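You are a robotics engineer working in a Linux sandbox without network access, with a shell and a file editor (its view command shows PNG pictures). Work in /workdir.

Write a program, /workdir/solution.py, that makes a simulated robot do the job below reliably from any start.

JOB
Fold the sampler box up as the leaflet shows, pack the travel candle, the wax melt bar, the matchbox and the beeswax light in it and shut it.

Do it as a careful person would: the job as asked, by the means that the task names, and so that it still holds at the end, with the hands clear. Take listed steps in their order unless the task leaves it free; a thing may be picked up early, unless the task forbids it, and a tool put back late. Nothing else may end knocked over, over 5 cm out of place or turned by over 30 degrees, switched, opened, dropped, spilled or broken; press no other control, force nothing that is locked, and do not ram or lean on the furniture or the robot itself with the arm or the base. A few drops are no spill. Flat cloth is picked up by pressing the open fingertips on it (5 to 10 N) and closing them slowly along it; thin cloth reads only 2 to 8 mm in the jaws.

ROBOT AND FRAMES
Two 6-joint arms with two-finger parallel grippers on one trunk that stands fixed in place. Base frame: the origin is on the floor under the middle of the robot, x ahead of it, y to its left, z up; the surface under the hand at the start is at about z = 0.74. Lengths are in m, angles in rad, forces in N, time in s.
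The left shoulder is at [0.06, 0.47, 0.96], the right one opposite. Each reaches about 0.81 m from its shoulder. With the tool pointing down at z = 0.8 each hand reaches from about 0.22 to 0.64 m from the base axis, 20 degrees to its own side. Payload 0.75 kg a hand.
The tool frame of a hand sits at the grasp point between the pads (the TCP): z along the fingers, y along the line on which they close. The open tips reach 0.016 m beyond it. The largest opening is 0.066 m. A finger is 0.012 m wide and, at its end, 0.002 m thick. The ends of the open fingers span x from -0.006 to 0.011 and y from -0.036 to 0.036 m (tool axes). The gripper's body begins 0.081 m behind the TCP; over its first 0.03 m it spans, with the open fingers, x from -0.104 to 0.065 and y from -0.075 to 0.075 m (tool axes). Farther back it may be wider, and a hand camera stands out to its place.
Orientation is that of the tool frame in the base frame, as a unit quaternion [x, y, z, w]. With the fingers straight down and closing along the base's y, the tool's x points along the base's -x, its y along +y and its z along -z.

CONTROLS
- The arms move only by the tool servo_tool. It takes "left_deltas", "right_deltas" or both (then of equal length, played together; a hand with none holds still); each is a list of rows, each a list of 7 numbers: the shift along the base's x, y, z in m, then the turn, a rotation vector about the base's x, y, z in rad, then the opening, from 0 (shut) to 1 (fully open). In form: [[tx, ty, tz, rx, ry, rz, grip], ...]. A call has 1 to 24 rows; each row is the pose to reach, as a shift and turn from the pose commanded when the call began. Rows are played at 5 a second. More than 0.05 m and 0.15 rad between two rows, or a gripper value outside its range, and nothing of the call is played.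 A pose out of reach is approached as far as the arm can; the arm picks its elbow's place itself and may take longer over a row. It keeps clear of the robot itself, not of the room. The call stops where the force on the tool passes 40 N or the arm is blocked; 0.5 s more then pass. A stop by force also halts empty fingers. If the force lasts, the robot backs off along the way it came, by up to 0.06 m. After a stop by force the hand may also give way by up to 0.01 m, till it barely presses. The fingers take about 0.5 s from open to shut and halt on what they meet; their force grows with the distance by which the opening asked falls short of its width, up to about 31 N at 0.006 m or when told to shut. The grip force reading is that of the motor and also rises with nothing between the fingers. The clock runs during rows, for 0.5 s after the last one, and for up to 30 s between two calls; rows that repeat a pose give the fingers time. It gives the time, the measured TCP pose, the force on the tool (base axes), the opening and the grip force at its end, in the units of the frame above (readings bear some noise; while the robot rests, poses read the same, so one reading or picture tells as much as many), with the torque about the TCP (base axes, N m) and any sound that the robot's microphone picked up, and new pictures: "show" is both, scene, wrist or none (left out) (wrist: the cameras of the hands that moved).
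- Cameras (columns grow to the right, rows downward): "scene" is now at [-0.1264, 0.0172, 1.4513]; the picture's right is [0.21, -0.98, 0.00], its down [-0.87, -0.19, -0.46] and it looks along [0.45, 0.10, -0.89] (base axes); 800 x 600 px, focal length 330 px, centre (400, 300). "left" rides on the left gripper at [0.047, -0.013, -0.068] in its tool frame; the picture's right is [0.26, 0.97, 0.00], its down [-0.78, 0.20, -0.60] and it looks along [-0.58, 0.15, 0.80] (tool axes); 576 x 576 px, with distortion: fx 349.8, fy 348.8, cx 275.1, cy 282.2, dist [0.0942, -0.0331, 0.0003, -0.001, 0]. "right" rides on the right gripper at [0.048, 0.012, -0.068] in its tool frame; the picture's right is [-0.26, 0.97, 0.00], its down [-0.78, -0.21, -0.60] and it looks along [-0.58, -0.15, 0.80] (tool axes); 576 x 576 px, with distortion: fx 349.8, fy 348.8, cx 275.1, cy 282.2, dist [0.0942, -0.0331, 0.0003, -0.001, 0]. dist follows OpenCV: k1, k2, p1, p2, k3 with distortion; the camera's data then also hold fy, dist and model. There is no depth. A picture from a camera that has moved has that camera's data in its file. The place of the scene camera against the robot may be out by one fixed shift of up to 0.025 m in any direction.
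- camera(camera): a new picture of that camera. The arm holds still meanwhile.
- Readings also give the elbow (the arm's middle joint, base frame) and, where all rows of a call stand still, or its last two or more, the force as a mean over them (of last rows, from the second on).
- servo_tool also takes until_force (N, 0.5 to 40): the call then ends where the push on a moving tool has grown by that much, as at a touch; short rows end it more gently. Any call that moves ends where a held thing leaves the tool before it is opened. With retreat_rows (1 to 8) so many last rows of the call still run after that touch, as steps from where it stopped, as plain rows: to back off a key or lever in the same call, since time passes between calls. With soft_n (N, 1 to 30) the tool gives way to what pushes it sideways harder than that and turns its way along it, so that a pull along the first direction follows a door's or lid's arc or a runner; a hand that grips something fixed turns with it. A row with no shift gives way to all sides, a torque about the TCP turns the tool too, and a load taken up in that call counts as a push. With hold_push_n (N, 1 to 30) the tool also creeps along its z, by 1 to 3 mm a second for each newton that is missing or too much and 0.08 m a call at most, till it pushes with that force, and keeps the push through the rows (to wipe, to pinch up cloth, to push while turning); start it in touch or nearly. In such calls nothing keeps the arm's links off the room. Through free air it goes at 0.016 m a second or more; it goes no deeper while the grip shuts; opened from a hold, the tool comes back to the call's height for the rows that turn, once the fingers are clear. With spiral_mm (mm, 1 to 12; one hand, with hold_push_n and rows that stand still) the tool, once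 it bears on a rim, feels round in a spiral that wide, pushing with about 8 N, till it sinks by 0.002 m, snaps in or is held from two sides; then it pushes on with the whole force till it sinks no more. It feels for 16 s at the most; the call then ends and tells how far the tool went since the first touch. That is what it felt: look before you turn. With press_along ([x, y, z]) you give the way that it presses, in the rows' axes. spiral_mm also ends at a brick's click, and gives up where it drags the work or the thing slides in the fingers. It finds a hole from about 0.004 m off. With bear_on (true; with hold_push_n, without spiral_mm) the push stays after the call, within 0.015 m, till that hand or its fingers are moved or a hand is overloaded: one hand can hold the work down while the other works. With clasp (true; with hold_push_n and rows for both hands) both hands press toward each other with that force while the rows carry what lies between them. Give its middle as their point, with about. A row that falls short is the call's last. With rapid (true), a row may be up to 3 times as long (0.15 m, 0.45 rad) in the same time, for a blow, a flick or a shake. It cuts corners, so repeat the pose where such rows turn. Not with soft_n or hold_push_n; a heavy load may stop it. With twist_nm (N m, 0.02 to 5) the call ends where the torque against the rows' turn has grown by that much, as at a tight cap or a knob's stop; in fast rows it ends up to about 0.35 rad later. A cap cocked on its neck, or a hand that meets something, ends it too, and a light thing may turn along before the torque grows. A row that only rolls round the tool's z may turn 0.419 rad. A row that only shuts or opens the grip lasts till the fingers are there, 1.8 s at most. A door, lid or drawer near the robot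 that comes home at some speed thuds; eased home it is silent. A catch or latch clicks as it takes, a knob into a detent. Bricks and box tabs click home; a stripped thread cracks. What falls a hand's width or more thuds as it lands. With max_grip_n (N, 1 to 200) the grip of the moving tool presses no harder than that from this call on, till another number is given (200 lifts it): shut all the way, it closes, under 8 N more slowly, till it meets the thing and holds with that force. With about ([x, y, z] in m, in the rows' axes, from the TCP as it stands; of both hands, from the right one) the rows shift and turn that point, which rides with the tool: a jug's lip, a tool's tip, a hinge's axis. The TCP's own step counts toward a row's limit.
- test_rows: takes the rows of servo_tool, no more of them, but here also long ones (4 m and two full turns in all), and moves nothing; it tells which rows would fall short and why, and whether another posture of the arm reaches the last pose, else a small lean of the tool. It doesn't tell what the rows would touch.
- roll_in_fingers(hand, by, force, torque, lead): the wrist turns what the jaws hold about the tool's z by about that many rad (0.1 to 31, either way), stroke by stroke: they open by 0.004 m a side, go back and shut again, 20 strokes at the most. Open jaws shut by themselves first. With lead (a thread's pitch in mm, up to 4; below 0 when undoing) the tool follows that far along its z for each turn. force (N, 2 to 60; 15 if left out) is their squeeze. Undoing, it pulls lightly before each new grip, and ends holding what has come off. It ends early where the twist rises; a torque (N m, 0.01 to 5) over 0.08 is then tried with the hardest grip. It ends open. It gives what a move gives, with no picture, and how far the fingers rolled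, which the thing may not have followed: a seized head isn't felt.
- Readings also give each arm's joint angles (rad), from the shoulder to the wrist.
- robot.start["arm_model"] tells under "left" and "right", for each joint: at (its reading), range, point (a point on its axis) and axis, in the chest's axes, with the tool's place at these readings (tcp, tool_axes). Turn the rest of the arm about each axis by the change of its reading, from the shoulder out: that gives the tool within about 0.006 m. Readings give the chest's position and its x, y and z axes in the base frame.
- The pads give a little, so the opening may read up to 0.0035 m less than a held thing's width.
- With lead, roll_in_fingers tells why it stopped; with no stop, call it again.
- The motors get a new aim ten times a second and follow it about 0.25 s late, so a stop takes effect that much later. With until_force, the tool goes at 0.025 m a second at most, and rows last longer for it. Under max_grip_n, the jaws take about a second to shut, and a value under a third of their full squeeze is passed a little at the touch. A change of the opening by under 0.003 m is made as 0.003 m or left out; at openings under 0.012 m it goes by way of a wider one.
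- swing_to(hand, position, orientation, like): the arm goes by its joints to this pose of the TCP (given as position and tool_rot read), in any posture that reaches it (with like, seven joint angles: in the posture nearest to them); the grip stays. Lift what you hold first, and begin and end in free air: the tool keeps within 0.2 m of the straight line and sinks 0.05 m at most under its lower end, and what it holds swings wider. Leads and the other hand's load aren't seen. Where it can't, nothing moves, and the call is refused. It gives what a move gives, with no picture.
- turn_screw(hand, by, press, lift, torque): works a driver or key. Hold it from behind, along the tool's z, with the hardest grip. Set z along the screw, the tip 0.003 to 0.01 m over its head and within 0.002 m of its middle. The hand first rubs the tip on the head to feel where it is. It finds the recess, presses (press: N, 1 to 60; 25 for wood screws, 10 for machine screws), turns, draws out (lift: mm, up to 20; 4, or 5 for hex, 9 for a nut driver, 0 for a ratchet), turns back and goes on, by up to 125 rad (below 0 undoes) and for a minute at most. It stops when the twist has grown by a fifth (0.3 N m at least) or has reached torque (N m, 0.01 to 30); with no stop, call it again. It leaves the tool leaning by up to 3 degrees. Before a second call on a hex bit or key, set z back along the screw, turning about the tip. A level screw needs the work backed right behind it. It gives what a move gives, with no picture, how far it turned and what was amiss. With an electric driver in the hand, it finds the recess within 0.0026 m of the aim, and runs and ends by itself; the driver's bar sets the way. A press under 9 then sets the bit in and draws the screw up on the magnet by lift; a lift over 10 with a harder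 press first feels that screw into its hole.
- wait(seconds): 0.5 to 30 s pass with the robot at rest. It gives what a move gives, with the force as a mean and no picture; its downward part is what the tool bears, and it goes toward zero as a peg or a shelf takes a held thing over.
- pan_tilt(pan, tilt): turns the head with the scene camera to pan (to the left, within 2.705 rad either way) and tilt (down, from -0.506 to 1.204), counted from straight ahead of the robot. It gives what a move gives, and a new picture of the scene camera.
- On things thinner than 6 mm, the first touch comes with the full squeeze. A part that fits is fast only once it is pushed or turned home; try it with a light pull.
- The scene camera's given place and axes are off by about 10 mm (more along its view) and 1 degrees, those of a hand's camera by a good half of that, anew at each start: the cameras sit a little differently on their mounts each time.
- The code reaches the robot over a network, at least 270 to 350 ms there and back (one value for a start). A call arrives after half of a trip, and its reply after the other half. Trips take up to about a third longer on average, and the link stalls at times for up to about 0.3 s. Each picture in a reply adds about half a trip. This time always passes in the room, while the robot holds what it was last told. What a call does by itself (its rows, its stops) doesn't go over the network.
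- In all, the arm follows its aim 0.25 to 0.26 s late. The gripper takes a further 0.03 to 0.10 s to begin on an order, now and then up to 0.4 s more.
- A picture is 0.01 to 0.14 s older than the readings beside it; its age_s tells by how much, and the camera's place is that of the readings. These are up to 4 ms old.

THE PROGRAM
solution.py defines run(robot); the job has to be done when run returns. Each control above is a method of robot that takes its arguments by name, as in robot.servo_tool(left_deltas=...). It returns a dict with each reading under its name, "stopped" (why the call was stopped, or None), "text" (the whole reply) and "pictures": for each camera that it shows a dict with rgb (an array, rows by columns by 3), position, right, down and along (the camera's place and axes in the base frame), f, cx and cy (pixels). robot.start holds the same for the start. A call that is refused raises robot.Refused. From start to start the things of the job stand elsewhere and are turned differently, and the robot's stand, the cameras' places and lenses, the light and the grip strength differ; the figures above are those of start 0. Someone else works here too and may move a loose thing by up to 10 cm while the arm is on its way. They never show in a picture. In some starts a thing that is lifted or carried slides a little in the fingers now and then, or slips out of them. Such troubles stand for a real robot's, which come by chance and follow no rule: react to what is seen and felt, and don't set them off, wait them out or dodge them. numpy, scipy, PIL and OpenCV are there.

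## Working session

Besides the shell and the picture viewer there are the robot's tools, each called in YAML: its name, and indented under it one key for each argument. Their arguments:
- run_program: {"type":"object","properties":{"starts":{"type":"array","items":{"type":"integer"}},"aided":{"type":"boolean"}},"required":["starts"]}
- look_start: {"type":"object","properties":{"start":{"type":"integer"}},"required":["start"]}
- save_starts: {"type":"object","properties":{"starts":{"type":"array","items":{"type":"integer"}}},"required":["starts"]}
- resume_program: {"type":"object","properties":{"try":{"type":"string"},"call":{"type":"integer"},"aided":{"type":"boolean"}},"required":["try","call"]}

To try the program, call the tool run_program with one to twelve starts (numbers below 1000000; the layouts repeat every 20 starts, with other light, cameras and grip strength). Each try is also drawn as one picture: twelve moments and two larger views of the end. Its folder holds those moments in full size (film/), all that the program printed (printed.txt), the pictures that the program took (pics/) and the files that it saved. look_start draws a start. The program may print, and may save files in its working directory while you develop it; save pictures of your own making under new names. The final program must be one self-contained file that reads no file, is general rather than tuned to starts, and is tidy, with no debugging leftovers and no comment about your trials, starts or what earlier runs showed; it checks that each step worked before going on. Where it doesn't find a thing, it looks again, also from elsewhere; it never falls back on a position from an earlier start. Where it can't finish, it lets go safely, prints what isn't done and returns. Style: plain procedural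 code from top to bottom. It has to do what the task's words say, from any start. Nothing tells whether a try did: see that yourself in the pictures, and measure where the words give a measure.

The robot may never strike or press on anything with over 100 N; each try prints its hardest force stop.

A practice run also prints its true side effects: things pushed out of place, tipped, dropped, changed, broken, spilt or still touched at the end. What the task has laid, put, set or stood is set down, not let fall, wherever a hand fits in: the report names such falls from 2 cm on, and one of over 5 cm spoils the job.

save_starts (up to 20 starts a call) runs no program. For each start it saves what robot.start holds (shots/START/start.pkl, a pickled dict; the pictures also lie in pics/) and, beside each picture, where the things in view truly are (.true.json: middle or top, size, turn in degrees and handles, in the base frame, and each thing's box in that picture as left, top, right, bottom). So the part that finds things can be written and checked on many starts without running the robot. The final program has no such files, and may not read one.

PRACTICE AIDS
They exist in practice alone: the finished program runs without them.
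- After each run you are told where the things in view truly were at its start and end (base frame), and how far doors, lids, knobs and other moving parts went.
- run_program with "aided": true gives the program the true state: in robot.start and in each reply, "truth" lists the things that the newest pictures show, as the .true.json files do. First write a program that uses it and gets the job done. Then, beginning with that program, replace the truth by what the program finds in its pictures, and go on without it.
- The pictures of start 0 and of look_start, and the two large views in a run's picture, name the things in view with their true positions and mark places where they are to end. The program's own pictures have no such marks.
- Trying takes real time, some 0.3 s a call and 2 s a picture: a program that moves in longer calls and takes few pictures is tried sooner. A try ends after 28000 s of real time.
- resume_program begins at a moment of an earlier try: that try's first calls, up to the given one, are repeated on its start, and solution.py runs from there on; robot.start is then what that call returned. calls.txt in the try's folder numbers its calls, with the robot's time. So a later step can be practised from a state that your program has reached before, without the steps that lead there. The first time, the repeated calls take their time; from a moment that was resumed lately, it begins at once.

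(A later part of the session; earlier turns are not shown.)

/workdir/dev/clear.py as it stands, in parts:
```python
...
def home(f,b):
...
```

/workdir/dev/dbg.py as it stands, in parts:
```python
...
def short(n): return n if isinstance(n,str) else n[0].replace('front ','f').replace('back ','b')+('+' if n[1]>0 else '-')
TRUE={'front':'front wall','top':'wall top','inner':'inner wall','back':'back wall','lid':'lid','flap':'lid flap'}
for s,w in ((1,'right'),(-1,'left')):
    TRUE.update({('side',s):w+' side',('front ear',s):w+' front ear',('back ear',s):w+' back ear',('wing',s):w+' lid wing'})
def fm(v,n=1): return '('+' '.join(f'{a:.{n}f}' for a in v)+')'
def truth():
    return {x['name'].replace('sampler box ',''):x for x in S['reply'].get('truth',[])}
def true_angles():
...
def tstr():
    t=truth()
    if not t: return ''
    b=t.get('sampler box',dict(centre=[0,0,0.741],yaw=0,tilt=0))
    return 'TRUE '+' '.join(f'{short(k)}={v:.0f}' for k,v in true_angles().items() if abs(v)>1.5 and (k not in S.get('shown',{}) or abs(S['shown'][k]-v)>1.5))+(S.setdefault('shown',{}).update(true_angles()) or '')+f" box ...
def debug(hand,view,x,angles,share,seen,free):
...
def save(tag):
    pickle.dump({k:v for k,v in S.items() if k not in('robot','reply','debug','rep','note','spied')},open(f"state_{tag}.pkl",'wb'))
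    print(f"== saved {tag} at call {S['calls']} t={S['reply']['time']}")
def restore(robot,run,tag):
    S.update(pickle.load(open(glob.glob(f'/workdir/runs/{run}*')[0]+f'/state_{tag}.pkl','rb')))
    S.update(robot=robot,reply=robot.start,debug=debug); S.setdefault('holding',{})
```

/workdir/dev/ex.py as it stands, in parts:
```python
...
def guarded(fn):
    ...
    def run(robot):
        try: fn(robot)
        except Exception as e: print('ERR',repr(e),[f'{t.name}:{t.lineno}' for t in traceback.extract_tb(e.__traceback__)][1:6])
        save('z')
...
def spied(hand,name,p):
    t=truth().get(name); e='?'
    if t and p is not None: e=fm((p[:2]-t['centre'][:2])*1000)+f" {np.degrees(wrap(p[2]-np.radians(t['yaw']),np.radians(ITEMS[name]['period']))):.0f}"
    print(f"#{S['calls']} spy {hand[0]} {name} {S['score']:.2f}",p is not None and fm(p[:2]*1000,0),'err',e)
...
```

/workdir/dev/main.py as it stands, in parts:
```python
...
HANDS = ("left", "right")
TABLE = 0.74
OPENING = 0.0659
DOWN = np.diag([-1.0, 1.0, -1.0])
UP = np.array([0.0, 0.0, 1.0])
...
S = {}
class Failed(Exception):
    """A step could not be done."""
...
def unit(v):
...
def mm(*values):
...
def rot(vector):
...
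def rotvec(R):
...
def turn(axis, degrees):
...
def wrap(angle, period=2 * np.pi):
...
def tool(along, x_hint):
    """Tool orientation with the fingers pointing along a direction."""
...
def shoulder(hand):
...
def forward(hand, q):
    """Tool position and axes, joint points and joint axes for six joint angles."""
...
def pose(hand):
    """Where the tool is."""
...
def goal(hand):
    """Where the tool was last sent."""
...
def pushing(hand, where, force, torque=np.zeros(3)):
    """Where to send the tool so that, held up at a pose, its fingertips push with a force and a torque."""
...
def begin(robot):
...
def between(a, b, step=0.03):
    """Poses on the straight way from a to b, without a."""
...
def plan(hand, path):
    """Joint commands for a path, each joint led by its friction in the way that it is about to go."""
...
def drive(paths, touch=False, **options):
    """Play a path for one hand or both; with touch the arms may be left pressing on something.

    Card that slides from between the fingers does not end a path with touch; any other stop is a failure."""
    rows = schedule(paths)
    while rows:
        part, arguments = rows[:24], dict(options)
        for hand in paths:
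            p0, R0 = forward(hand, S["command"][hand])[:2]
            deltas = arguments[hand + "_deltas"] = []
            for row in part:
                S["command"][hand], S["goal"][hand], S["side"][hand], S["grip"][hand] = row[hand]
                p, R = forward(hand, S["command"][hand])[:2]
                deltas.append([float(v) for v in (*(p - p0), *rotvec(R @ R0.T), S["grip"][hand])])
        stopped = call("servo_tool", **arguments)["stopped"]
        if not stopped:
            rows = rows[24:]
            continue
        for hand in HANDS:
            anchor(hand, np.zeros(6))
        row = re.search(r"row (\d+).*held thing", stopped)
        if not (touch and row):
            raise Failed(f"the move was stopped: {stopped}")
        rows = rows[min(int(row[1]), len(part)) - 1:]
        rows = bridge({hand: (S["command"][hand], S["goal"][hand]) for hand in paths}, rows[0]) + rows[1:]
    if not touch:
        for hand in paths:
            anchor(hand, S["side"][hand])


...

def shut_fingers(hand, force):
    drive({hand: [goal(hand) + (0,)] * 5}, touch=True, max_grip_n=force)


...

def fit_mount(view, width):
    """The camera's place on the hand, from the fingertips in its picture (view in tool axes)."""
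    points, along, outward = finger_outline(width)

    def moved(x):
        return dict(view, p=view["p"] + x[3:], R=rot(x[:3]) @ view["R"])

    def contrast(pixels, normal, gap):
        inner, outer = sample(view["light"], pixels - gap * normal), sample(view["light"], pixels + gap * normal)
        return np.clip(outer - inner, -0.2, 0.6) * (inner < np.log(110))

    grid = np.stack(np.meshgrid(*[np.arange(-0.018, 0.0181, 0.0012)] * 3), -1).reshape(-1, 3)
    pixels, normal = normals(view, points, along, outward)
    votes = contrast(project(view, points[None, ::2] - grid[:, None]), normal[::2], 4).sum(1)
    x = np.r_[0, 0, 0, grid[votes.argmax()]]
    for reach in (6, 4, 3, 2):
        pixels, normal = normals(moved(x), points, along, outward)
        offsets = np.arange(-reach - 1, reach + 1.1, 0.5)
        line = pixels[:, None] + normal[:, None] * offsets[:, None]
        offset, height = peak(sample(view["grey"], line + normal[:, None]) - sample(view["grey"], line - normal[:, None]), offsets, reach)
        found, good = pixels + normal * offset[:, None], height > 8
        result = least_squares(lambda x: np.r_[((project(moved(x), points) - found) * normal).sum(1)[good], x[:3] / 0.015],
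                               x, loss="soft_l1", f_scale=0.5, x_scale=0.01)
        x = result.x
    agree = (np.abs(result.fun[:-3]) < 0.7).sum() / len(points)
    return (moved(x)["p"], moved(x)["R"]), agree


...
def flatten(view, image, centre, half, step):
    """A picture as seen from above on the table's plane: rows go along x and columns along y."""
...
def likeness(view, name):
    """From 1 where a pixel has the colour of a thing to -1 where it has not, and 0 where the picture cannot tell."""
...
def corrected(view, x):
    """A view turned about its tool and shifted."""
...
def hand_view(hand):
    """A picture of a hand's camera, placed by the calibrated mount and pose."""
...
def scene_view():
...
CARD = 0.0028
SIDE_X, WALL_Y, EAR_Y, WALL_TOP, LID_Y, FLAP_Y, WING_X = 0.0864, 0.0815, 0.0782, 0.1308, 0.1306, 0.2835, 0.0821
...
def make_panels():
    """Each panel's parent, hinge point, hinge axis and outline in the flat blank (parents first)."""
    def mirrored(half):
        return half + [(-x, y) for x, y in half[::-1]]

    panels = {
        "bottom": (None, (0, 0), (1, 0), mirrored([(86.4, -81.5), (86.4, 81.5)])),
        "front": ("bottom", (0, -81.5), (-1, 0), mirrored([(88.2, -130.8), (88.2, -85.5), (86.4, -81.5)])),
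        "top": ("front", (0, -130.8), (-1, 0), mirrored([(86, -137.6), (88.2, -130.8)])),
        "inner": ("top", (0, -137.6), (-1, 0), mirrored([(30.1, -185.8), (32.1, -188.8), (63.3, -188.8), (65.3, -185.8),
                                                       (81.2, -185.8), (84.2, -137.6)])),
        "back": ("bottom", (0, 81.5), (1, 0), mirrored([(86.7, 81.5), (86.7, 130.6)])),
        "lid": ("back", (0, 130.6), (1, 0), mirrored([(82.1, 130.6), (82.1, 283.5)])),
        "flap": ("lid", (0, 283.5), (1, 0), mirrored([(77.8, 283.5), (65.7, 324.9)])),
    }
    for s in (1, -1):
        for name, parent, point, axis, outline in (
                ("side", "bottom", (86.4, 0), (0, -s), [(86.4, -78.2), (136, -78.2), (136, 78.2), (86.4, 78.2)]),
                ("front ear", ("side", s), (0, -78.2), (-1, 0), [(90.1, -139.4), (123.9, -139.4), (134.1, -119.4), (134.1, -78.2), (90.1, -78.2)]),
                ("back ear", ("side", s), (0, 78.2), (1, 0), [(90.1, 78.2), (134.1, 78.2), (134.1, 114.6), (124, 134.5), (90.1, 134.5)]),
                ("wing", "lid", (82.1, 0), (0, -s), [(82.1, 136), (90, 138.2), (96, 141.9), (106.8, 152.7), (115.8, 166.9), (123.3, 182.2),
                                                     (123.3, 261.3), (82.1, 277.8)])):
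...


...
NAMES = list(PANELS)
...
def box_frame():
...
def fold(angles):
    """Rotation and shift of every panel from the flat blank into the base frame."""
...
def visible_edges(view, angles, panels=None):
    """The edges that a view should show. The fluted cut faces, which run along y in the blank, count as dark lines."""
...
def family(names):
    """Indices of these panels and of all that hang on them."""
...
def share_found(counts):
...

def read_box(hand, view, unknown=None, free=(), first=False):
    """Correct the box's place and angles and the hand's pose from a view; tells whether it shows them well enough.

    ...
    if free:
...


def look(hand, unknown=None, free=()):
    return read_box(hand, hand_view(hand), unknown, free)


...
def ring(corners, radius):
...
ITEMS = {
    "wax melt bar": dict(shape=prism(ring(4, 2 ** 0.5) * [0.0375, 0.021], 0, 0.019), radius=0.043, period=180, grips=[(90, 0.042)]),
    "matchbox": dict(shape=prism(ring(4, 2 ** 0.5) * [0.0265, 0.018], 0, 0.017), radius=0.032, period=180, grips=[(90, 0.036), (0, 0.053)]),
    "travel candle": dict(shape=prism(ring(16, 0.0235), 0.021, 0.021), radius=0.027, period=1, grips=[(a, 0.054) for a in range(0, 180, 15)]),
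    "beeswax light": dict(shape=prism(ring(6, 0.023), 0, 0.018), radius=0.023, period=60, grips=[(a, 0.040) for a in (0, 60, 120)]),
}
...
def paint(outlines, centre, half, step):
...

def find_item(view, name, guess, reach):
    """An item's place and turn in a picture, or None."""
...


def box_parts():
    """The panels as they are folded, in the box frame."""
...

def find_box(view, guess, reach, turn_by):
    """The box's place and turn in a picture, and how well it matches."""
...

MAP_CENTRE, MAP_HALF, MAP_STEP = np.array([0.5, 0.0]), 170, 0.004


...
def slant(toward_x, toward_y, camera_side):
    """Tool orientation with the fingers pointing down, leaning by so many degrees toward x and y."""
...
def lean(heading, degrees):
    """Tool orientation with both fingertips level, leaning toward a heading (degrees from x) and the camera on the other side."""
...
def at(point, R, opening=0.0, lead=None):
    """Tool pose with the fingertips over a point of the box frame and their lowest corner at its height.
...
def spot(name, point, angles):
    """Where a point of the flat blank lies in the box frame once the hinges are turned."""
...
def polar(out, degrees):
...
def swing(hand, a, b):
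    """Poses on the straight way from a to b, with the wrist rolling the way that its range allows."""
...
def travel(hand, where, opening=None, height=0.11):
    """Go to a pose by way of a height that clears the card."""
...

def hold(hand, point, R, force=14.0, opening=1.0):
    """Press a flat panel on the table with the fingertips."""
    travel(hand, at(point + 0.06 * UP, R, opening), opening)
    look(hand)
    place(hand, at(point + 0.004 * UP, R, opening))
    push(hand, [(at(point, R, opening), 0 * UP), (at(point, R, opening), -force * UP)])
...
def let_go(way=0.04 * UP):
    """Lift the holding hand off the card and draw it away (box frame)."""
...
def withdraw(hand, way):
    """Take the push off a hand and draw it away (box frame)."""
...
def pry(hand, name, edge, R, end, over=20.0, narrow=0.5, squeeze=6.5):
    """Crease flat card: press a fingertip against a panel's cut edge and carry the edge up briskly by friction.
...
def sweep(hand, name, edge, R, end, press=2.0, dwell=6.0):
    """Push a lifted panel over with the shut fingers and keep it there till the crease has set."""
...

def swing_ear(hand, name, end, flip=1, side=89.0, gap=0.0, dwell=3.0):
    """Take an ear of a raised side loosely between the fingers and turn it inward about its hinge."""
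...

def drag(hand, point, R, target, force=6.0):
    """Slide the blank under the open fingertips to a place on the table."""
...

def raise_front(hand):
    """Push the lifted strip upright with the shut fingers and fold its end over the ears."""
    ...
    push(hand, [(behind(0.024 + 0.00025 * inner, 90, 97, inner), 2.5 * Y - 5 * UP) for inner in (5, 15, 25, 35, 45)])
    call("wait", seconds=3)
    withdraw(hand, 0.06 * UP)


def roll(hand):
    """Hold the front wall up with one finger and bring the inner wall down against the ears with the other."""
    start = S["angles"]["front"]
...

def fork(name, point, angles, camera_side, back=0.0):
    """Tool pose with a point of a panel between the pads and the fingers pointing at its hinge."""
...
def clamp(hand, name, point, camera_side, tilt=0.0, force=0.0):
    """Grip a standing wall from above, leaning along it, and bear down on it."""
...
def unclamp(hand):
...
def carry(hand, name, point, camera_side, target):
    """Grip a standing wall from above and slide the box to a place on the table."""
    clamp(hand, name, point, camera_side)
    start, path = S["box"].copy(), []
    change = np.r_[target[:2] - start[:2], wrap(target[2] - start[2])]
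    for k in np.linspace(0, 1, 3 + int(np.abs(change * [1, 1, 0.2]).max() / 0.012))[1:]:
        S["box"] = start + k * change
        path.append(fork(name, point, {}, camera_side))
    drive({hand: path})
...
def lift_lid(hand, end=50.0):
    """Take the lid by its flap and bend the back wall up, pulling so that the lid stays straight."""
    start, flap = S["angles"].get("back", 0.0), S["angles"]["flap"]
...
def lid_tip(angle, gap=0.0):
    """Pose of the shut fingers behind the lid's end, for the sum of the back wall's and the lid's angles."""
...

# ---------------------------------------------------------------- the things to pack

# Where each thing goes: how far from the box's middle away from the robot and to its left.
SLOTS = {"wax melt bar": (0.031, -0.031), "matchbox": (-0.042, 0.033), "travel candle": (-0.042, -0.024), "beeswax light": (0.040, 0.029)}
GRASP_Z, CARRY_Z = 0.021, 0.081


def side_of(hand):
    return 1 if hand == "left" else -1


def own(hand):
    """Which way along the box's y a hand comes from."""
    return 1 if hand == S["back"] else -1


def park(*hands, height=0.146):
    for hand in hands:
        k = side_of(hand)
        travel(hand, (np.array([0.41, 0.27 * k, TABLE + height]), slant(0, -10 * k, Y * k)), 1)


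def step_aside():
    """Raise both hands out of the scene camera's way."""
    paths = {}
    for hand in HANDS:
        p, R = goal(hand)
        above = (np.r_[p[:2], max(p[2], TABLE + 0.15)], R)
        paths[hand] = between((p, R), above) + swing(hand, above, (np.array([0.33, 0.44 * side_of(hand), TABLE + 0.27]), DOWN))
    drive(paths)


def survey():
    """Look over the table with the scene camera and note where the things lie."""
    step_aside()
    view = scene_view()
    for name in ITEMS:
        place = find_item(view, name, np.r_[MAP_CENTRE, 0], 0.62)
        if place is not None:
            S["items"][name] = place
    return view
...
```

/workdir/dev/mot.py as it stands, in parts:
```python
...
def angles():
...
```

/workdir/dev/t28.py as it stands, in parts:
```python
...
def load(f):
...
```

```bash
cd /workdir; python3 - <<'E'
import re
src=open('dev/main.py').read()
def sub(a,b,cnt=1):
    global src
    assert src.count(a)==cnt,(a,src.count(a))
    src=src.replace(a,b)
src=re.sub(r'(?<![\w.])place\((hand|f|b),',r'settle(\1,',src)
sub('''def look(hand, unknown=None, free=()):
    return read_box(hand, hand_view(hand), unknown, free)
''','')
sub('''MAP_CENTRE, MAP_HALF, MAP_STEP = np.array([0.5, 0.0]), 170, 0.004
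''','')
m=re.search(r'^def table_map\(.*?\n\n\n',src,flags=re.M|re.S)
src=src[:m.start()]+'''def look(hand, unknown=None, free=(), first=False):
    """Read the box with a hand's camera, searching the picture where it is not as expected; tells whether it was seen."""
    view, before = hand_view(hand), S["box"]
    if not first and read_box(hand, view, unknown, free):
        return True
    S["box"] = find_box(view, before, 0.12, 16)[0]
    if read_box(hand, view, unknown, free, first):
        return True
    S["box"] = before
    return False


# Maps of the table have square cells about a point ahead of the robot.
MAP_CENTRE, MAP_HALF, MAP_STEP = np.array([0.5, 0.0]), 170, 0.004


def on_map(layer, points):
    cells = np.clip(np.round((np.asarray(points)[..., :2] - MAP_CENTRE) / MAP_STEP).astype(int) + MAP_HALF, 0, 2 * MAP_HALF)
    return layer[cells[..., 0], cells[..., 1]]


def footprint(parts, places):
    """A map of what convex parts cover at some places."""
    return paint([(part @ rot(place[2] * UP).T)[:, :2] + place[:2] for place in places for part in parts], MAP_CENTRE, MAP_HALF, MAP_STEP)


def clearance(blocked):
    """A map of the distance to the nearest blocked cell."""
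    return MAP_STEP * cv2.distanceTransform((blocked == 0).astype(np.uint8), cv2.DIST_L2, 5)


def map_room(view):
    """A map of the distance to the table's edges and to everything on it that has no part in the job."""
    ours = footprint(box_parts(), [S["box"]])
    for name, place in S["items"].items():
        ours |= footprint([ring(12, ITEMS[name]["radius"] + 0.012) @ np.eye(2, 3)], [place])
    bare = (flatten(view, likeness(view, "table"), MAP_CENTRE, MAP_HALF, MAP_STEP) > 0).astype(np.uint8)
    bare = cv2.morphologyEx(bare | cv2.dilate(ours, np.ones((5, 5))), cv2.MORPH_CLOSE, np.ones((3, 3)))
    return clearance(1 - bare)


'''+src[m.end():]
src=src[:src.index('# ---------------------------------------------------------------- the things to pack')]
sub('''def hold(hand, point, R, force=14.0, opening=1.0):
    """Press a flat panel on the table with the fingertips."""
    travel(hand, at(point + 0.06 * UP, R, opening), opening)
    look(hand)
''','''def watch(hand, point, R, unknown=None, free=(), opening=1.0, height=0.11):
    """Look at the box with the fingertips at a point of its frame, and from farther back where it is not seen."""
    before = S["box"]
    for back in (0.0, 0.04, 0.02):
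        travel(hand, at(point - back * R[:, 2], R), opening, height)
        if look(hand, unknown, free):
            break
    else:
        raise Failed("the box is not seen")
    if np.linalg.norm(S["box"][:2] - before[:2]) > 0.03:
        raise Failed("the box has moved")


def hold(hand, point, R, force=14.0, opening=1.0):
    """Press a flat panel on the table with the fingertips."""
    watch(hand, point + 0.08 * UP, R, opening=opening)
''')
sub('''def swing_ear(hand, name, end, flip=1, side=89.0, gap=0.0, dwell=3.0):''','''def swing_ear(hand, name, end):''')
a=src.index('def swing_ear'); b=src.index('def drag')
src=src[:a]+'''def swing_ear(hand, name, end):
    """Take an ear of a raised side between the fingers and turn it inward about its hinge."""
    s, start = name[1], S["angles"].get(name, 0.0)
    along, rest = -1 if name[0] == "front ear" else 1, S["angles"]["side", s]

    def grip(angle, wall=89.0, height=0.0):
        R, t = [part[NAMES.index(name)] for part in fold({**S["angles"], name: angle, ("side", s): wall})]
        return R @ [s * (0.126 + height), along * (EAR_Y + 0.04), CARD / 2] + t, tool(-s * R[:, 0], along * R[:, 1])

    travel(hand, grip(start, rest, 0.035), 0.4, 0.085)
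    settle(hand, grip(start, rest, 0.03), 0.0015)
    drive({hand: [grip(start, rest, 0.015), grip(start, rest), grip(start, rest) + (0,), grip(start), grip(start)]}, touch=True, max_grip_n=10)
    push(hand, [(grip(angle), 0 * UP) for angle in np.linspace(start, end, 21)])
    call("wait", seconds=3)
    back = 0.6 * end - 2
    push(hand, [(grip(angle), 0 * UP) for angle in np.linspace(end, back, 6)])
    drive({hand: [grip(back) + (0.3,)] * 3 + [grip(back, height=z) for z in (0.025, 0.05)]}, max_grip_n=200)


'''+src[b:]
a=src.index('def drag'); b=src.index('def raise_front')
src=src[:a]+'''def way_to(target):
    """The shift and turn from the box's place to another."""
    return np.r_[target[:2] - S["box"][:2], wrap(target[2] - S["box"][2])]


def shares(change):
    return np.linspace(0, 1, 3 + int(np.abs(change * [1, 1, 0.2]).max() / 0.012))[1:]


def drag(hand, point, R, target, force=6.0):
    """Slide the blank under the open fingertips to a place on the table."""
    settle(hand, at(point + 0.004 * UP, R, 1))
    push(hand, [(at(point, R, 1), -share * force * UP) for share in (0, 1, 1)])
    (p0, R0), start, sent = pose(hand), S["box"], np.zeros(3)
    for _ in range(3):
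        change, path = way_to(target), []
        for share in shares(change):
            S["box"] = start + sent + share * change
            path.append(pushing(hand, at(point, R, 1), -force * UP))
        sent = sent + change
        drive({hand: path}, touch=True)
        p1, R1 = pose(hand)
        yaw = rotvec(R1 @ R0.T)[2]
        S["box"] = np.r_[p1[:2] - rot(yaw * UP)[:2, :2] @ (p0[:2] - start[:2]), start[2] + yaw]
        if np.abs(way_to(target) * [1, 1, 0.2]).max() < 0.005:
            break
    p, R = pose(hand)
    drive({hand: [(p, R), (p + 0.03 * UP, R)]})


'''+src[b:]
sub('''    start, path = S["box"].copy(), []
    change = np.r_[target[:2] - start[:2], wrap(target[2] - start[2])]
    for k in np.linspace(0, 1, 3 + int(np.abs(change * [1, 1, 0.2]).max() / 0.012))[1:]:
        S["box"] = start + k * change
''','''    start, change, path = S["box"], way_to(target), []
    for share in shares(change):
        S["box"] = start + share * change
''')
sub('''    call("wait", seconds=3)
    withdraw(hand, 0.06 * UP)

''','''    call("wait", seconds=3)
    withdraw(hand, 0.06 * UP)

''')
sub('''def fork(name, point''','''def seat(hand):
    """Press the rolled wall down so that its tabs are fully home."""
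    R = slant(0, 0, -Y)
    travel(hand, at(mm(0, -76, 70), R), 0)
    settle(hand, at(mm(0, -76, 58), R))
    push(hand, [(at(mm(0, -76, 52), R), -force * UP) for force in (0, 4, 8, 12, 12, 12)])
    withdraw(hand, 0.04 * UP)


def fork(name, point''')
src+='''# ---------------------------------------------------------------- the things to pack

# Where each thing goes: how far from the box's middle away from the robot and to its left.
SLOTS = {"wax melt bar": (0.031, -0.031), "matchbox": (-0.042, 0.033), "travel candle": (-0.042, -0.024), "beeswax light": (0.040, 0.029)}
GRASP_Z, CARRY_Z = 0.021, 0.081


def side_of(hand):
    return 1 if hand == "left" else -1


def hand_for(name):
    return "left" if S["items"][name][1] > 0.03 else "right"


def park(*hands, height=0.146):
    for hand in hands:
        k = side_of(hand)
        travel(hand, (np.array([0.41, 0.27 * k, TABLE + height]), slant(0, -10 * k, Y * k)), 1, height - 0.036)


def step_aside():
    """Raise both hands out of the scene camera's way."""
    paths = {}
    for hand in HANDS:
        p, R = goal(hand)
        above = (np.r_[p[:2], max(p[2], TABLE + 0.13)], R)
        paths[hand] = between((p, R), above) + swing(hand, above, (np.array([0.33, 0.44 * side_of(hand), TABLE + 0.27]), DOWN))
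    drive(paths)


def survey(view, names):
    """Find things on the table, first in a view of the scene camera and then with the head turned to either side."""
    missing = list(names)
    for pan in (None, -0.45, 0.45, 0.0):
        if pan is not None:
            call("pan_tilt", pan=pan, tilt=HEAD_TILT)
            view = scene_view()
        for name in list(missing):
            place = find_item(view, name, np.r_[MAP_CENTRE, 0], 0.62)
            if place is not None:
                S["items"][name] = place
                missing.remove(name)
        if pan is None and not missing:
            return
    if missing:
        raise Failed(f"the {missing[0]} is not seen")


def grasps(hand, name, place):
    """Ways to take a thing, the handiest first: tool orientation, width, and the turn that it is off by."""
    centre, options = np.r_[place[:2], TABLE + GRASP_Z], []
    others = [(S["items"][other][:2], ITEMS[other]["radius"]) for other in S["items"] if other != name]
    inward, pivot = unit(np.r_[shoulder(hand)[:2] - place[:2], 0]), shoulder(hand) + 0.045 * UP
    for (angle, width), skew, flip in product(ITEMS[name]["grips"], (0, 12, -12, 24, -24), (0, 180)):
        if skew and width > 0.045:
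            continue
        level = turn(UP, np.degrees(place[2]) + angle + skew + flip - 90) @ DOWN
        tips = [centre[:2] + s * (width / 2 + 0.012) * level[:2, 1] for s in (1, -1)]
        cost = abs(skew) / 6 + 0.4 * (1 - level[:, 0] @ inward) + 3 * (width > ITEMS[name]["grips"][0][1])
        cost += 6 * sum(np.linalg.norm(tip - other) < radius + 0.006 for tip in tips for other, radius in others)
        for tilt, sideways in product((0, 12, -12, 24, -24, 35, -35), (0, 10, -10)):
            R = level @ turn(Y, tilt) @ turn(X, sideways)
            if np.linalg.norm(centre - 0.2 * R[:, 2] - pivot + 0.02 * inward) < 0.59:
                body = centre + np.array([[-0.14, 0, -0.12], [0, 0.09, -0.09], [0, -0.09, -0.09], [0.075, 0, -0.09]]) @ R.T
                crowded = ((body[:, 0] > 0.58) & (on_map(S["room"], body) < 0.01)).sum()
                options.append((cost + abs(tilt) / 8 + abs(sideways) / 2 + 5 * crowded, R, width, skew))
    return [option[1:] for option in sorted(options, key=lambda option: option[0])]


def choose_grasp(hand, name, place):
    """The handiest grasp that the arm reaches without straightening its wrist."""
    start, centre = goal(hand), np.r_[place[:2], TABLE + GRASP_Z]
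    for grasp in grasps(hand, name, place)[:25]:
        above = (centre - 0.1 * grasp[0][:, 2], grasp[0])
        try:
            steps = plan(hand, swing(hand, start, above) + between(above, (centre, grasp[0])))
        except Failed:
            continue
        if min(abs(step[1][4]) for step in steps) > 0.2:
            return grasp
    raise Failed(f"the {name} is out of reach")


def spy(hand, name, reach):
    """Look for a thing near where it was with a hand's camera; tells how far off it is, or None."""
    last = S["items"][name]
    place = find_item(hand_view(hand), name, last, reach)
    if place is None:
        return None
    place[2] = last[2] + wrap(place[2] - last[2], np.radians(ITEMS[name]["period"])) * (ITEMS[name]["period"] > 1)
    S["items"][name] = place
    return np.linalg.norm((place - last) * [1, 1, 0.03])


def holds(hand, width):
    return abs(S["reply"][hand + "_width"] + 0.0015 - width) < 0.006


def pick(hand, name):
    """Close in on a thing by sight and grip it."""
    height = 0.1
    for _ in range(6):
        R, width, skew = choose_grasp(hand, name, S["items"][name])
        centre = np.r_[S["items"][name][:2], TABLE + GRASP_Z]
        if height > 0.05:
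            travel(hand, (centre - height * R[:, 2], R), 1)
        else:
            drive({hand: swing(hand, goal(hand), (centre - height * R[:, 2], R))})
        off = spy(hand, name, 0.14 if height > 0.05 else 0.03)
        if off is None and height > 0.05:
            raise Failed(f"the {name} is not where it was")
        if off is not None and height < 0.05 and off < 0.012:
            break
        height = 0.1 if off is None or off > 0.04 else 0.04
    else:
        raise Failed(f"the {name} is not seen clearly")
    centre = np.r_[S["items"][name][:2], TABLE + GRASP_Z + 0.012 * abs(R[2, 1])]
    settle(hand, (centre - 0.036 * R[:, 2], R), 0.002)
    opening = min(1.0, (width + (0.012 if skew else 0.022)) / OPENING)
    drive({hand: [(centre - back * R[:, 2], R, opening) for back in (0.036, 0.024, 0.012, 0, 0)]})
    shut_fingers(hand, 14)
    if not holds(hand, width):
        raise Failed(f"the {name} is not gripped")
    S["load"] = dict(hand=hand, name=name, R=R, width=width)


def release(hand, wider):
    """Open the fingers a little where they are and lift them clear."""
    (p, R), opening = pose(hand), min(1.0, (S["reply"][hand + "_width"] + wider) / OPENING)
    drive({hand: [(p, R, opening)] * 3 + [(p + z * UP, R) for z in (0.015, 0.035, 0.06) if p[2] < TABLE + 0.2]}, max_grip_n=200)


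def check_load():
    if not holds(S["load"]["hand"], S["load"]["width"]):
        name, S["load"] = S["load"]["name"], None
        raise Failed(f"the {name} has slipped from the fingers")


def set_down(p, R):
    """Lower the held thing till it stands, and let go of it."""
    hand, name = S["load"]["hand"], S["load"]["name"]
    drive({hand: between(goal(hand), (p + 0.012 * UP, R), 0.02)}, touch=True)
    drive({hand: [(p + z * UP, R) for z in (0.012, 0.006, 0.001, -0.004, -0.004)]}, touch=True)
    check_load()
    if pose(hand)[0][2] > p[2] + 0.009:
        raise Failed(f"something is in the {name}'s way")
    S["load"], S["items"][name] = None, np.r_[p[:2], S["items"][name][2]]
    release(hand, 0.0105)


def free_spot(hand, name):
    """The nearest place within easy reach where a thing is in nothing's way."""
    spots = np.array(list(product(np.arange(0.28, 0.62, 0.01), side_of(hand) * np.arange(0.1, 0.66, 0.01))))
    gaps = [on_map(S["room"], spots) + 0.01, on_map(S["busy"], spots) - 0.005]
    gaps += [np.linalg.norm(spots - place[:2], axis=1) - ITEMS[other]["radius"] - 0.005 for other, place in S["items"].items() if other != name]
    tight = np.maximum(0.025 + ITEMS[name]["radius"] - np.array(gaps), 0).sum(0)
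    awkward = np.maximum(np.abs(np.linalg.norm(spots - shoulder(hand)[:2], axis=1) - 0.41) - 0.13, 0)
    return spots[(np.linalg.norm(spots - S["items"][name][:2], axis=1) + 30 * (tight + awkward)).argmin()]


def put_aside():
    """Stand the held thing on a free spot, turned so that it is easy to take again."""
    hand, name, R = S["load"]["hand"], S["load"]["name"], S["load"]["R"]
    p = np.r_[free_spot(hand, name), TABLE + GRASP_Z + 0.012 * abs(R[2, 1])]
    away, leaning = p - shoulder(hand), R[2, 2] > -0.995
    lengthwise = S["load"]["width"] > ITEMS[name]["grips"][0][1]
    facing = R[:, 2] if leaning else R[:, 1] if lengthwise else -R[:, 0]
    change = np.arctan2(away[1], away[0]) - np.arctan2(facing[1], facing[0])
    R = rot(change * UP) @ R
    S["items"][name][2] += change
    height = CARRY_Z if S["angles"] else 0.055
    travel(hand, (np.r_[p[:2], TABLE + height], R), None, height)
    set_down(p, R)


def slot(name, height):
    """The tool's pose over a thing's place in the box."""
    origin, axes = box_frame()
    return origin + axes @ [-S["near"] * SLOTS[name][0], -S["near"] * SLOTS[name][1], height], axes @ slant(0, 0, S["near"] * X)


def is_packed(name):
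    origin, axes = box_frame()
    return np.all(np.abs((S["items"][name][:2] - origin[:2]) @ axes[:2, :2]) < (0.073, 0.063))


# ---------------------------------------------------------------- the job

HEAD_TILT = 1.0
# Where the box stands for each part of the work: ahead of the robot, and toward the hand at its front wall.
SIDES_AT, FRONT_AT, WINGS_AT, PACKING_AT = (0.415, 0.075), (0.415, -0.025), (0.405, 0.135), (0.39, 0.0)


def roles():
    """The hand at the front wall, the hand at the lid, and the way along the box's x toward the robot."""
    return HANDS[S["near"] < 0], HANDS[S["near"] > 0], S["near"]


def station(place):
    return np.array([place[0], place[1] * S["near"], np.pi * (S["near"] > 0)])


def angle_of(name):
    return S["angles"].get(name, 0.0)


def scene_box():
    """A view of the scene camera with the hands out of its way, and the box's place in it."""
    step_aside()
    for _ in range(2):
        view = scene_view()
        place, score = find_box(view, S["box"], 0.15, 40) if S["angles"] else find_box(view, np.array([0.43, 0, 0]), 0.3, 180)
        if score > 0.4:
            return view, place
    raise Failed("the box is not seen")


def find_blank():
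    """Find the flat blank, and set both hands and the scene camera right by it."""
    S["scene"] = np.zeros(6)
    call("pan_tilt", pan=0.0, tilt=HEAD_TILT)
    S["box"] = first = scene_box()[1]
    S["near"] = 1 if np.cos(first[2]) < 0 else -1
    seen = []
    for hand, way in zip(roles(), (-1, 1)):
        for height in (0.145, 0.11, 0.18):
            p, R = at(np.array([0, way * 0.195, height]), slant(0, 0, way * Y))
            away = (p - shoulder(hand)) * [1, 1, 0]
            travel(hand, (p - unit(away) * max(np.linalg.norm(away) - 0.54, 0), R), 1)
            if look(hand, first=True):
                break
        else:
            raise Failed(f"the {hand} camera does not show the blank")
        origin, axes = box_frame()
        seen.append(((pose(hand)[0] - origin) @ axes, pose(hand)[0], S["box"][2]))
    view, second = scene_box()
    if np.abs((second - first) * [1, 1, 0.2]).max() > 0.012:
        raise Failed("the blank has moved")
    local, measured, yaws = [np.array(part) for part in zip(*seen)]
    yaw = np.arctan2(*(measured[1] - measured[0])[1::-1]) - np.arctan2(*(local[1] - local[0])[1::-1])
    offsets = (measured - local @ rot(yaw * UP).T) * [1, 1, 0]
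    S["box"] = np.r_[offsets.mean(0)[:2], yaw]
    for hand, offset, own_yaw in zip(roles(), offsets, yaws):
        S["shift"][hand] = S["shift"][hand] + offsets.mean(0) - offset
        S["twist"][hand] = rot(wrap(yaw - own_yaw) * UP) @ S["twist"][hand]
    S["scene"] = fit_box(view, {}, (), np.r_[0, 0, 0, S["box"][:2] - second[:2], 0], (0.015, 0.02), (8, 6, 4, 3, 2, 2))[0]
    view = corrected(view, S["scene"])
    survey(view, ITEMS)
    S["room"] = map_room(view)
    change = way_to(station(SIDES_AT))
    S["busy"] = clearance(footprint(box_parts(), [S["box"] + share * change for share in shares(change)] + [station(FRONT_AT)]))


def clear_away(name):
    """Move a thing aside where it lies in the way of the folding."""
    if on_map(S["busy"], S["items"][name]) < ITEMS[name]["radius"] + 0.012:
        hand = hand_for(name)
        pick(hand, name)
        put_aside()
        if spy(hand, name, 0.05) is None:
            raise Failed(f"the {name} is not where it was put")


def bring(place):
    """Slide the box to where the next step is within reach of both hands."""
    (f, b, n), target = roles(), station(place)
    for _ in range(5):
        if angle_of("inner") > 75:
            hand, point, R = f, mm(0, -95, 125), slant(0, 0, n * X)
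        elif angle_of(("side", n)) > 75:
            hand, point, R = b, mm(50 * n, 90, 115), slant(0, -5, Y)
        elif S["box"][1] * n > 0.02:
            hand, point, R = f, mm(0, -110, 90), slant(0, 10, -Y)
        else:
            hand, point, R = b, mm(0, 170, 90), slant(0, -10, Y)
        park(*[other for other in HANDS if other != hand and abs(pose(other)[0][1]) < 0.25])
        watch(hand, point, R)
        if np.abs(way_to(target) * [1, 1, 0.2]).max() < 0.009:
            return
        if angle_of("inner") > 75:
            carry(f, "front", mm(0, -112, 0), n * X, target)
        elif angle_of(("side", n)) > 75:
            carry(b, ("side", n), mm(124 * n, 40, 0), Y, target)
        else:
            drag(hand, np.r_[point[:2], CARD], R, target)
    raise Failed("the box does not slide to its place")


def crease(hand, name, edge, R, view, end=80.0, over=20.0):
    """Pry a flat panel up till it stays high enough for a finger to get behind it."""
    for _ in range(7):
        watch(hand, *view, unknown={name: (0, 110)})
        if angle_of(name) >= 28:
            return
        pry(hand, name, edge, R, {name: end}, over, 0.5, 8.5 if angle_of(name) < 4 else 6.5)
    raise Failed(f"the panel {name} does not lift")


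def bend(hand, name, edge, R, view, wanted, end, press):
    """Bend a creased panel over, farther and harder each time, till it springs back no more than to the wanted angle."""
    for more in (0, 4, 8):
        if angle_of(name) < wanted:
            sweep(hand, name, edge, R, end + more, press * (1 + more / 16), 4)
            watch(hand, *view, unknown={name: (20, 120)})
    if angle_of(name) < wanted - 4:
        raise Failed(f"the panel {name} does not stay up")


def raise_sides():
    f, b, n = roles()
    near, near_edge, near_R = ("side", n), mm(136 * n, 25, 0), slant(-8 * n, -18, Y)
    far, far_edge, far_R = ("side", -n), mm(-136 * n, -15, 0), slant(8 * n, 25, -Y)
    near_view, far_view = (mm(105 * n, 100, 80), near_R), (mm(-105 * n, -90, 80), far_R)
    bring(SIDES_AT)
    if angle_of(far) < 28:
        park(f)
        hold(b, mm(30 * n, 40, 2.8), lean(-80, 28), 14)
        crease(f, far, far_edge, far_R, far_view)
        park(f)
        let_go()
    if angle_of(near) < 82:
        park(b)
        hold(f, mm(-45 * n, -5, 2.8), lean(92, 26), 12)
        crease(b, near, near_edge, near_R, near_view)
        bend(b, near, near_edge, near_R, near_view, 84, 143, 17)
        park(b)
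        let_go()
    park(f)
    hold(b, mm(30 * n, 40, 2.8), lean(-80, 28), 10)
    crease(f, far, far_edge, far_R, far_view)
    bend(f, far, far_edge, slant(0, 25, -Y), far_view, 84, 143, 17)
    park(f)
    let_go()
    park(b)


def fold_ears(end):
    f, b, n = roles()
    hand, holder, way = (f, b, -1) if end == "front" else (b, f, 1)
    ears, sides = [(end + " ear", s) for s in (n, -n)], [("side", s) for s in (n, -n)]
    view = mm(0, 135 * way, 115), slant(0, 0, way * Y)
    bring(SIDES_AT if end == "front" else FRONT_AT)
    park(hand)
    hold(holder, mm(0, 190 if end == "front" else -160, 2.8), lean(90 * way, 20), 10)
    watch(hand, *view, unknown={ear: (0, 110) for ear in ears}, free=sides)
    for ear in ears:
        for angle in (152, 158, 162):
            if angle_of(ear) < 79:
                swing_ear(hand, ear, angle)
                watch(hand, *view, unknown={ear: (0, 110)}, free=sides)
        if angle_of(ear) < 74:
            raise Failed(f"the {end} ears do not stay in")
    park(hand)
    let_go()
    park(holder)


def roll_front():
    f, b, n = roles()
    edge, R = mm(0, -185.8, 0), slant(0, 8, n * X)
    view = mm(83 * n, -135, 100), slant(-15 * n, 0, n * X)
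    bring(FRONT_AT)
    park(f)
    hold(b, mm(0, 35, 2.8), lean(-90, 30), 13, 0.5)
    for _ in range(8):
        watch(f, *view, unknown={"front": (0, 90), "top": (0, 90), "inner": (0, 45)})
        if angle_of("front") > 38 and angle_of("top") > 42:
            break
        if angle_of("front") > 15:
            raise_front(f)
        elif spot("inner", edge, {})[2] < 0.005:
            pry(f, "inner", edge, R, dict(front=5, top=22, inner=13), 12, 1)
        else:
            pry(f, "inner", edge, R, dict(front=60, top=16, inner=10), 0, 1, 5.5)
    else:
        raise Failed("the front wall does not come up")
    S["clicks"] = 0
    roll(f)
    park(b)
    if not S["clicks"]:
        raise Failed("the inner wall's tabs have not clicked home")
    S["angles"].update(front=90.0, top=88.0, inner=91.0)
    watch(f, mm(0, -76, 110), slant(0, 0, -Y))
    seat(f)


def fold_wings():
    f, b, n = roles()
    bring(WINGS_AT)
    if angle_of(("wing", n)) < 88:
        park(f)
        hold(b, mm(-45 * n, 235, 2.8), lean(-90, 32), 15)
        edge, R = mm(123.3 * n, 205, 0), slant(-8 * n, 20, -Y)
        view = mm(95 * n, 130, 90), R
        crease(f, ("wing", n), edge, R, view)
        bend(f, ("wing", n), edge, R, view, 88, 156, 1)
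        park(f)
        let_go()
    park(b)
    hold(f, mm(30 * n, 195, 2.8), lean(270, -32), 15, 0.6)
    edge, view = mm(-10 * n, 324.9, 0), (mm(-20 * n, 370, 80), slant(0, -25, Y))
    crease(b, "flap", edge, slant(0, -10, n * X), view, 70, 0)
    bend(b, "flap", edge, slant(0, -30, n * X), view, 58, 112, 0)
    edge, R = mm(-123.3 * n, 235, 0), slant(8 * n, -25, Y)
    view = mm(-95 * n, 310, 80), R
    crease(b, ("wing", -n), edge, R, view)
    bend(b, ("wing", -n), edge, slant(0, -28, Y), view, 88, 150, 1)
    park(b)
    let_go()
    park(f)


def pack(name):
    if is_packed(name):
        return
    hand = hand_for(name)
    bring(PACKING_AT)
    park(*[other for other in HANDS if other != hand and abs(pose(other)[0][1]) < 0.25])
    for _ in range(3):
        pick(hand, name)
        if S["load"]["R"][2, 2] < -0.995 and S["load"]["width"] == ITEMS[name]["grips"][0][1]:
            break
        put_aside()
    else:
        raise Failed(f"the {name} cannot be taken upright")
    travel(hand, slot(name, CARRY_Z), None, CARRY_Z)
    check_load()
    if not look(hand):
        raise Failed("the box is not seen")
    settle(hand, slot(name, CARRY_Z), 0.002)
    set_down(*slot(name, CARD + GRASP_Z))
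    if spy(hand, name, 0.04) is None or not is_packed(name):
        raise Failed(f"the {name} is not seen in the box")


def raise_lid():
    f, b, n = roles()
    view = mm(100 * n, 230, 140), slant(-10 * n, -10, n * X)
    bring(PACKING_AT)
    for _ in range(3):
        park(f)
        watch(b, *view, unknown={"back": (0, 90), "lid": (0, 60)}, height=0.16)
        if spot("lid", mm(0, 283.5, 0), {})[2] > 0.035:
            return
        watch(f, mm(60 * n, -20, 120), slant(0, 20, Y))
        clamp(f, ("side", n), mm(128 * n, 30, 0), Y, 30, 10)
        watch(b, mm(30 * n, 300, 120), slant(-15 * n, -10, n * X), free=["flap"])
        lift_lid(b)
        unclamp(f)
    raise Failed("the lid does not come up")


def lower_lid():
    f, b, n = roles()
    start = angle_of("back") + 0.75 * angle_of("lid")
    hold(f, mm(0, -79, 52), lean(90, 42), 6, 0.5)
    travel(b, lid_tip(start, 0.035), 0, 0.17)
    settle(b, lid_tip(start, 0.01), 0.003)
    push(b, [(lid_tip(angle), polar(Y, angle + 90)) for angle in np.linspace(start, 148, 28)])
    let_go(mm(0, -60, 30))
    push(b, [(lid_tip(angle), polar(Y, angle + 90)) for angle in np.linspace(148, 166, 5)])
    call("wait", seconds=3)
    push(b, [(lid_tip(angle), 0 * UP) for angle in np.linspace(166, 135, 8)])
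    withdraw(b, mm(0, 70, 30))
    S["angles"].update(back=87.0, lid=65.0)


def tuck_flap():
    f, b, n = roles()
    R, view = lean(90, 42), mm(0, -145, 90)

    def tip(total, flap, gap=0.0):
        point = spot("flap", np.array([0, FLAP_Y + 0.02, -gap]), {"lid": total - angle_of("back"), "flap": flap})
        return at(point - 0.0066 * UP, R, 0.5, Y)

    watch(b, mm(0, 130, 90), lean(-90, 30), unknown={"lid": (30, 95)}, opening=0.6, height=0.16)
    settle(b, at(mm(0, 92, 25), lean(-90, 30), 0.6, -Y), 0.002)
    push(b, [(at(mm(0, y, 25), lean(-90, 30), 0.6, -Y), 0 * UP) for y in (88, 84, 82, 82)])
    watch(f, view, R, unknown={"lid": (30, 95), "flap": (40, 110)})
    total, flap = angle_of("back") + angle_of("lid"), angle_of("flap")
    travel(f, tip(total, flap, 0.025), 0.5, 0.09)
    settle(f, tip(total, flap, 0.008), 0.002)
    keys = np.array([(total, flap), (min(total, 156) / 2 + 78, 92), (162, 104), (169, 104)])
    steps = np.vstack([np.linspace(a, b, 4, endpoint=False) for a, b in zip(keys, keys[1:])] + [keys[-1:]] * 2)
    push(f, [(tip(*step), min(k / 2, 1.5) * Y) for k, step in enumerate(steps)])
    withdraw(f, mm(0, -40, 12))


def press_lid():
    f, b, n = roles()
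    R = lean(90, 15)
    travel(f, at(mm(0, -55, 110), R, 0.6), 0.6, 0.13)
    push(f, [(at(mm(0, -55, z), R, 0.6), -force * UP) for z, force in ((100, 0), (88, 0), (76, 1), (64, 2), (52, 3), (52, 6), (52, 6))])
    call("wait", seconds=2)
    withdraw(f, 0.06 * UP)


def recover():
    """Put down what is held, take both hands off the box and find everything again."""
    S["holding"] = {}
    if S["load"] and holds(S["load"]["hand"], S["load"]["width"]):
        drive({S["load"]["hand"]: [pose(S["load"]["hand"])]})
        put_aside()
    S["load"] = None
    for hand in HANDS:
        release(hand, 0.014)
    if "room" in S:
        view, S["box"] = scene_box()
        survey(view, [name for name in ITEMS if name not in S["items"] or not is_packed(name)])


def attempt(robot, step, *arguments):
    """Do a step, starting it afresh where it fails; tells whether it got done."""
    for tries in range(4):
        try:
            if tries:
                recover()
            step(*arguments)
            return True
        except (Failed, robot.Refused) as trouble:
            print(f"{step.__name__.replace('_', ' ')}: {trouble}")
    return False


STEPS = [("finding the blank and the things", find_blank),
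         *[(f"moving the {name} out of the way", clear_away, name) for name in SLOTS],
         ("raising the sides", raise_sides),
         ("folding in the front ears", fold_ears, "front"),
         ("folding in the back ears", fold_ears, "back"),
         ("rolling the front wall", roll_front),
         ("folding the lid's wings and flap", fold_wings),
         *[(f"packing the {name}", pack, name) for name in SLOTS],
         ("raising the lid", raise_lid)]


def run(robot):
    begin(robot)
    for index, (_, *step) in enumerate(STEPS):
        if not attempt(robot, *step):
            attempt(robot, recover)
            print("Not done:", ", ".join(entry[0] for entry in STEPS[index:]))
            return
    attempt(robot, step_aside)
    print("The box is folded, packed and shut.")
'''
src=re.sub(r'\n{4,}','\n\n\n',src); src=re.sub(r'(?<=\S)\n{1,2}# -----','\n\n\n# -----',src)
open('dev/main.py','w').write(src)
E
cat > dev/tr.py <<'E'
"""dev only: tracing wrappers round main.py"""
import sys,os,glob,pickle,time,traceback
import main as M
from main import *
def short(n): return n if isinstance(n,str) else n[0].replace('front ','f').replace('back ','b')+('+' if n[1]>0 else '-')
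TRUE={'front':'front wall','top':'wall top','inner':'inner wall','back':'back wall','lid':'lid','flap':'lid flap'}
for s,w in ((1,'right'),(-1,'left')):
    TRUE.update({('side',s):w+' side',('front ear',s):w+' front ear',('back ear',s):w+' back ear',('wing',s):w+' lid wing'})
D=dict(calls=0,shown={},loud=set(),quiet=False,t0=time.time(),save=True)
def fm(v,n=1): return '('+' '.join(f'{a:.{n}f}' for a in v)+')'
def truth(): return {x['name'].replace('sampler box ',''):x for x in S['reply'].get('truth',[])}
def true_angles(): t=truth(); return {k:t[v]['now'] for k,v in TRUE.items() if v in t}
def true_box(): t=truth().get('sampler box'); return t and np.r_[t['centre'][:2],np.radians(t['yaw'])]
def tstr():
    t=truth()
    if not t: return ''
    A=true_angles(); s=' '.join(f'{short(k)}={v:.0f}' for k,v in A.items() if abs(D['shown'].get(k,0)-v)>1.5); D['shown'].update({k:v for k,v in A.items() if abs(D['shown'].get(k,0)-v)>1.5})
    b=t.get('sampler box')
    if b:
        now=np.r_[np.array(b['centre'])*1000-[0,0,741],b['yaw']]
        if np.abs(wrap(now-D.get('box',0),360)).max()>2 or b['tilt']: s+=f" box={fm(now,0)}"+(f" tilt={b['tilt']}" if b['tilt'] else ''); D['box']=now
    return s and 'T:'+s
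def inbox(p): o,B=box_frame(); return fm((p-o)@B*1000,0)
def say(*a): print(f"#{D['calls']}",*a,flush=True)
def caller(k=2): f=sys._getframe(k); return f.f_code.co_name
O={k:getattr(M,k) for k in('call','read_box','fit_box','push','find_item','find_box','attempt','fit_mount','shut_fingers')}
def call(name,**a):
    r=O['call'](name,**a); D['calls']+=1
    for l in r['text'].split('\n'):
        if 'heard' in l: say(l[:60])
    if r.get('stopped') and name=='servo_tool': say('STOP',r['stopped'][:70])
    return r
def fit_box(view,*a): D['fit']=r=O['fit_box'](view,*a); return r
def draw(view,x,angles,tag):
    im=(255*(view['rgb'][:,:,::-1]/255.)**0.8).astype(np.uint8).copy()
    cv2.drawContours(im,cv2.findContours(view['arm'].astype(np.uint8),cv2.RETR_LIST,cv2.CHAIN_APPROX_NONE)[0],-1,(255,0,255),1)
    e=visible_edges(corrected(view,x),angles)
    for u,c in zip(e['pixel'],e['crease']): cv2.circle(im,tuple(u.round().astype(int)),1,(255,128,0) if c else (0,200,0),-1)
    cv2.imwrite(f"fit{tag}.jpg",im)
def read_box(hand,view,unknown=None,free=(),first=False):
    box,A=S['box'].copy(),dict(S['angles']); t0=time.time(); ok=O['read_box'](hand,view,unknown,free,first); x,angles,counts=D['fit']; names=list(unknown or {})+list(free); TA=true_angles()
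    if not D['quiet'] or not ok or names:
        say(f"look {hand[0]} {share_found(counts):.2f}"+('' if ok else ' FAILED'),f"r={fm(np.degrees(x[:3]),0)} d={fm(x[3:6]*1000,0)}",
          ' '.join(f"{short(k)}={angles.get(k,0):.0f}"+(f"/{TA[k]:.0f}" if k in TA else '')+(f"[{counts[family([k]),0].sum():.0f}]" if counts[family([k]),0].sum()<20 else '') for k in names),
          (D['shown'].update({k:TA[k] for k in names if k in TA}) or tstr()),f'{time.time()-t0:.0f}s'*(time.time()-t0>4))
    new=S['box']; S['box']=box; tag=f"{D['calls']:04d}{hand[0]}"; draw(view,x,angles,tag); S['box']=new
    keep={k:v for k,v in view.items() if k in('rgb','p','R','focal','centre','dist','tcp')}; keep['arm']=view['arm'].astype(np.uint8); keep['table']=S['table'].get(hand)
    os.makedirs('views',exist_ok=True); pickle.dump((keep,A,box,names,TA,true_box(),unknown),open(f"views/{tag}.pkl",'wb'))
    return ok
def rep(h,tag=''):
    r=S['reply']; p,R=pose(h)
    say(tag,h[0],f"tip={inbox(p+R@[0.003,0,0.016])} miss={fm((p-goal(h)[0])@box_frame()[1]*1000,0)} F={fm(np.array(r[h+'_contact_force'])@box_frame()[1],0)} w={r[h+'_width']*1000:.0f}",tstr())
def push(hand,stroke,**o):
    who=caller()
    if who not in D['loud']: return O['push'](hand,stroke,**o)
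    n=D.get('chunk',99)
    for k in range(0,len(stroke),n):
        O['push'](hand,stroke[k:k+n],**o); r=S['reply']; O['call']('camera',camera=D.get('camera',hand)); D['calls']+=1; rep(hand,who)
def find_item(view,name,guess,reach):
    p=O['find_item'](view,name,guess,reach); t=truth().get(name); e=''
    if t and p is not None: e='err '+fm((p[:2]-t['centre'][:2])*1000,0)+f" {np.degrees(wrap(p[2]-np.radians(t['yaw']),np.radians(ITEMS[name]['period']))):.0f}"
    if p is None or not D['quiet']: say('spy',name.split()[-1],p is not None and fm(p[:2]*1000,0),e)
    return p
def find_box(view,*a):
    p,s=O['find_box'](view,*a); say(f'find_box {s:.2f}',fm(p*[1000,1000,57.3],0),tstr()); return p,s
def fit_mount(*a):
    r=O['fit_mount'](*a); say(f'mount {r[1]:.2f}'); return r
def save(tag):
    pickle.dump((D['calls'],{k:v for k,v in S.items() if k not in('robot','reply')}),open(f"state_{tag}.pkl",'wb'))
def attempt(robot,step,*a):
    save(D['calls']); say('==',step.__name__,*a,f"t={S['reply']['time']:.0f} real={time.time()-D['t0']:.0f}"); return O['attempt'](robot,step,*a)
for k in O: setattr(M,k,globals().get(k) if k!='shut_fingers' else O[k])
def resume(robot,run,tag):
    begin(robot); st=pickle.load(open(glob.glob(f'/workdir/runs/{run}*')[0]+f'/state_{tag}.pkl','rb'))
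    if isinstance(st,dict): st=(st['calls'],{k:v for k,v in st.items() if k not in('table',)})
    D['calls']=st[0]; S.update(st[1]); return roles()
def peek(tag='',cam='scene'): call('camera',camera=cam); say(tag,tstr())
def sync(): call('camera',camera='scene'); S['angles'].update(true_angles())
def mark(tag): save(tag); say('saved',tag)
def steps(robot,first,last=99):
    for _,*st in M.STEPS[first:last]:
        if not attempt(robot,*st): return False
    return True
def guarded(fn):
    def run(robot):
        try: fn(robot)
        except Exception as e: print('ERR',repr(e),[f'{t.name}:{t.lineno}' for t in traceback.extract_tb(e.__traceback__)][1:7])
        mark('z')
    return run
E
python3 -m pyflakes dev/main.py 2>&1 | head; python3 -c "
import sys; sys.path.insert(0,'dev'); import tr,pickle
class R: pass
r=R(); r.start=pickle.load(open('shots/2/start.pkl','rb')); tr.begin(r); print(tr.forward('left',tr.S['goal']['left'])[2][:2], tr.shoulder('left'))"
```

```text
python3.13: No module named pyflakes
[[0.0601 0.4701 0.9117]
 [0.0601 0.4701 0.9598]] [0.0601 0.4701 0.9117]
```

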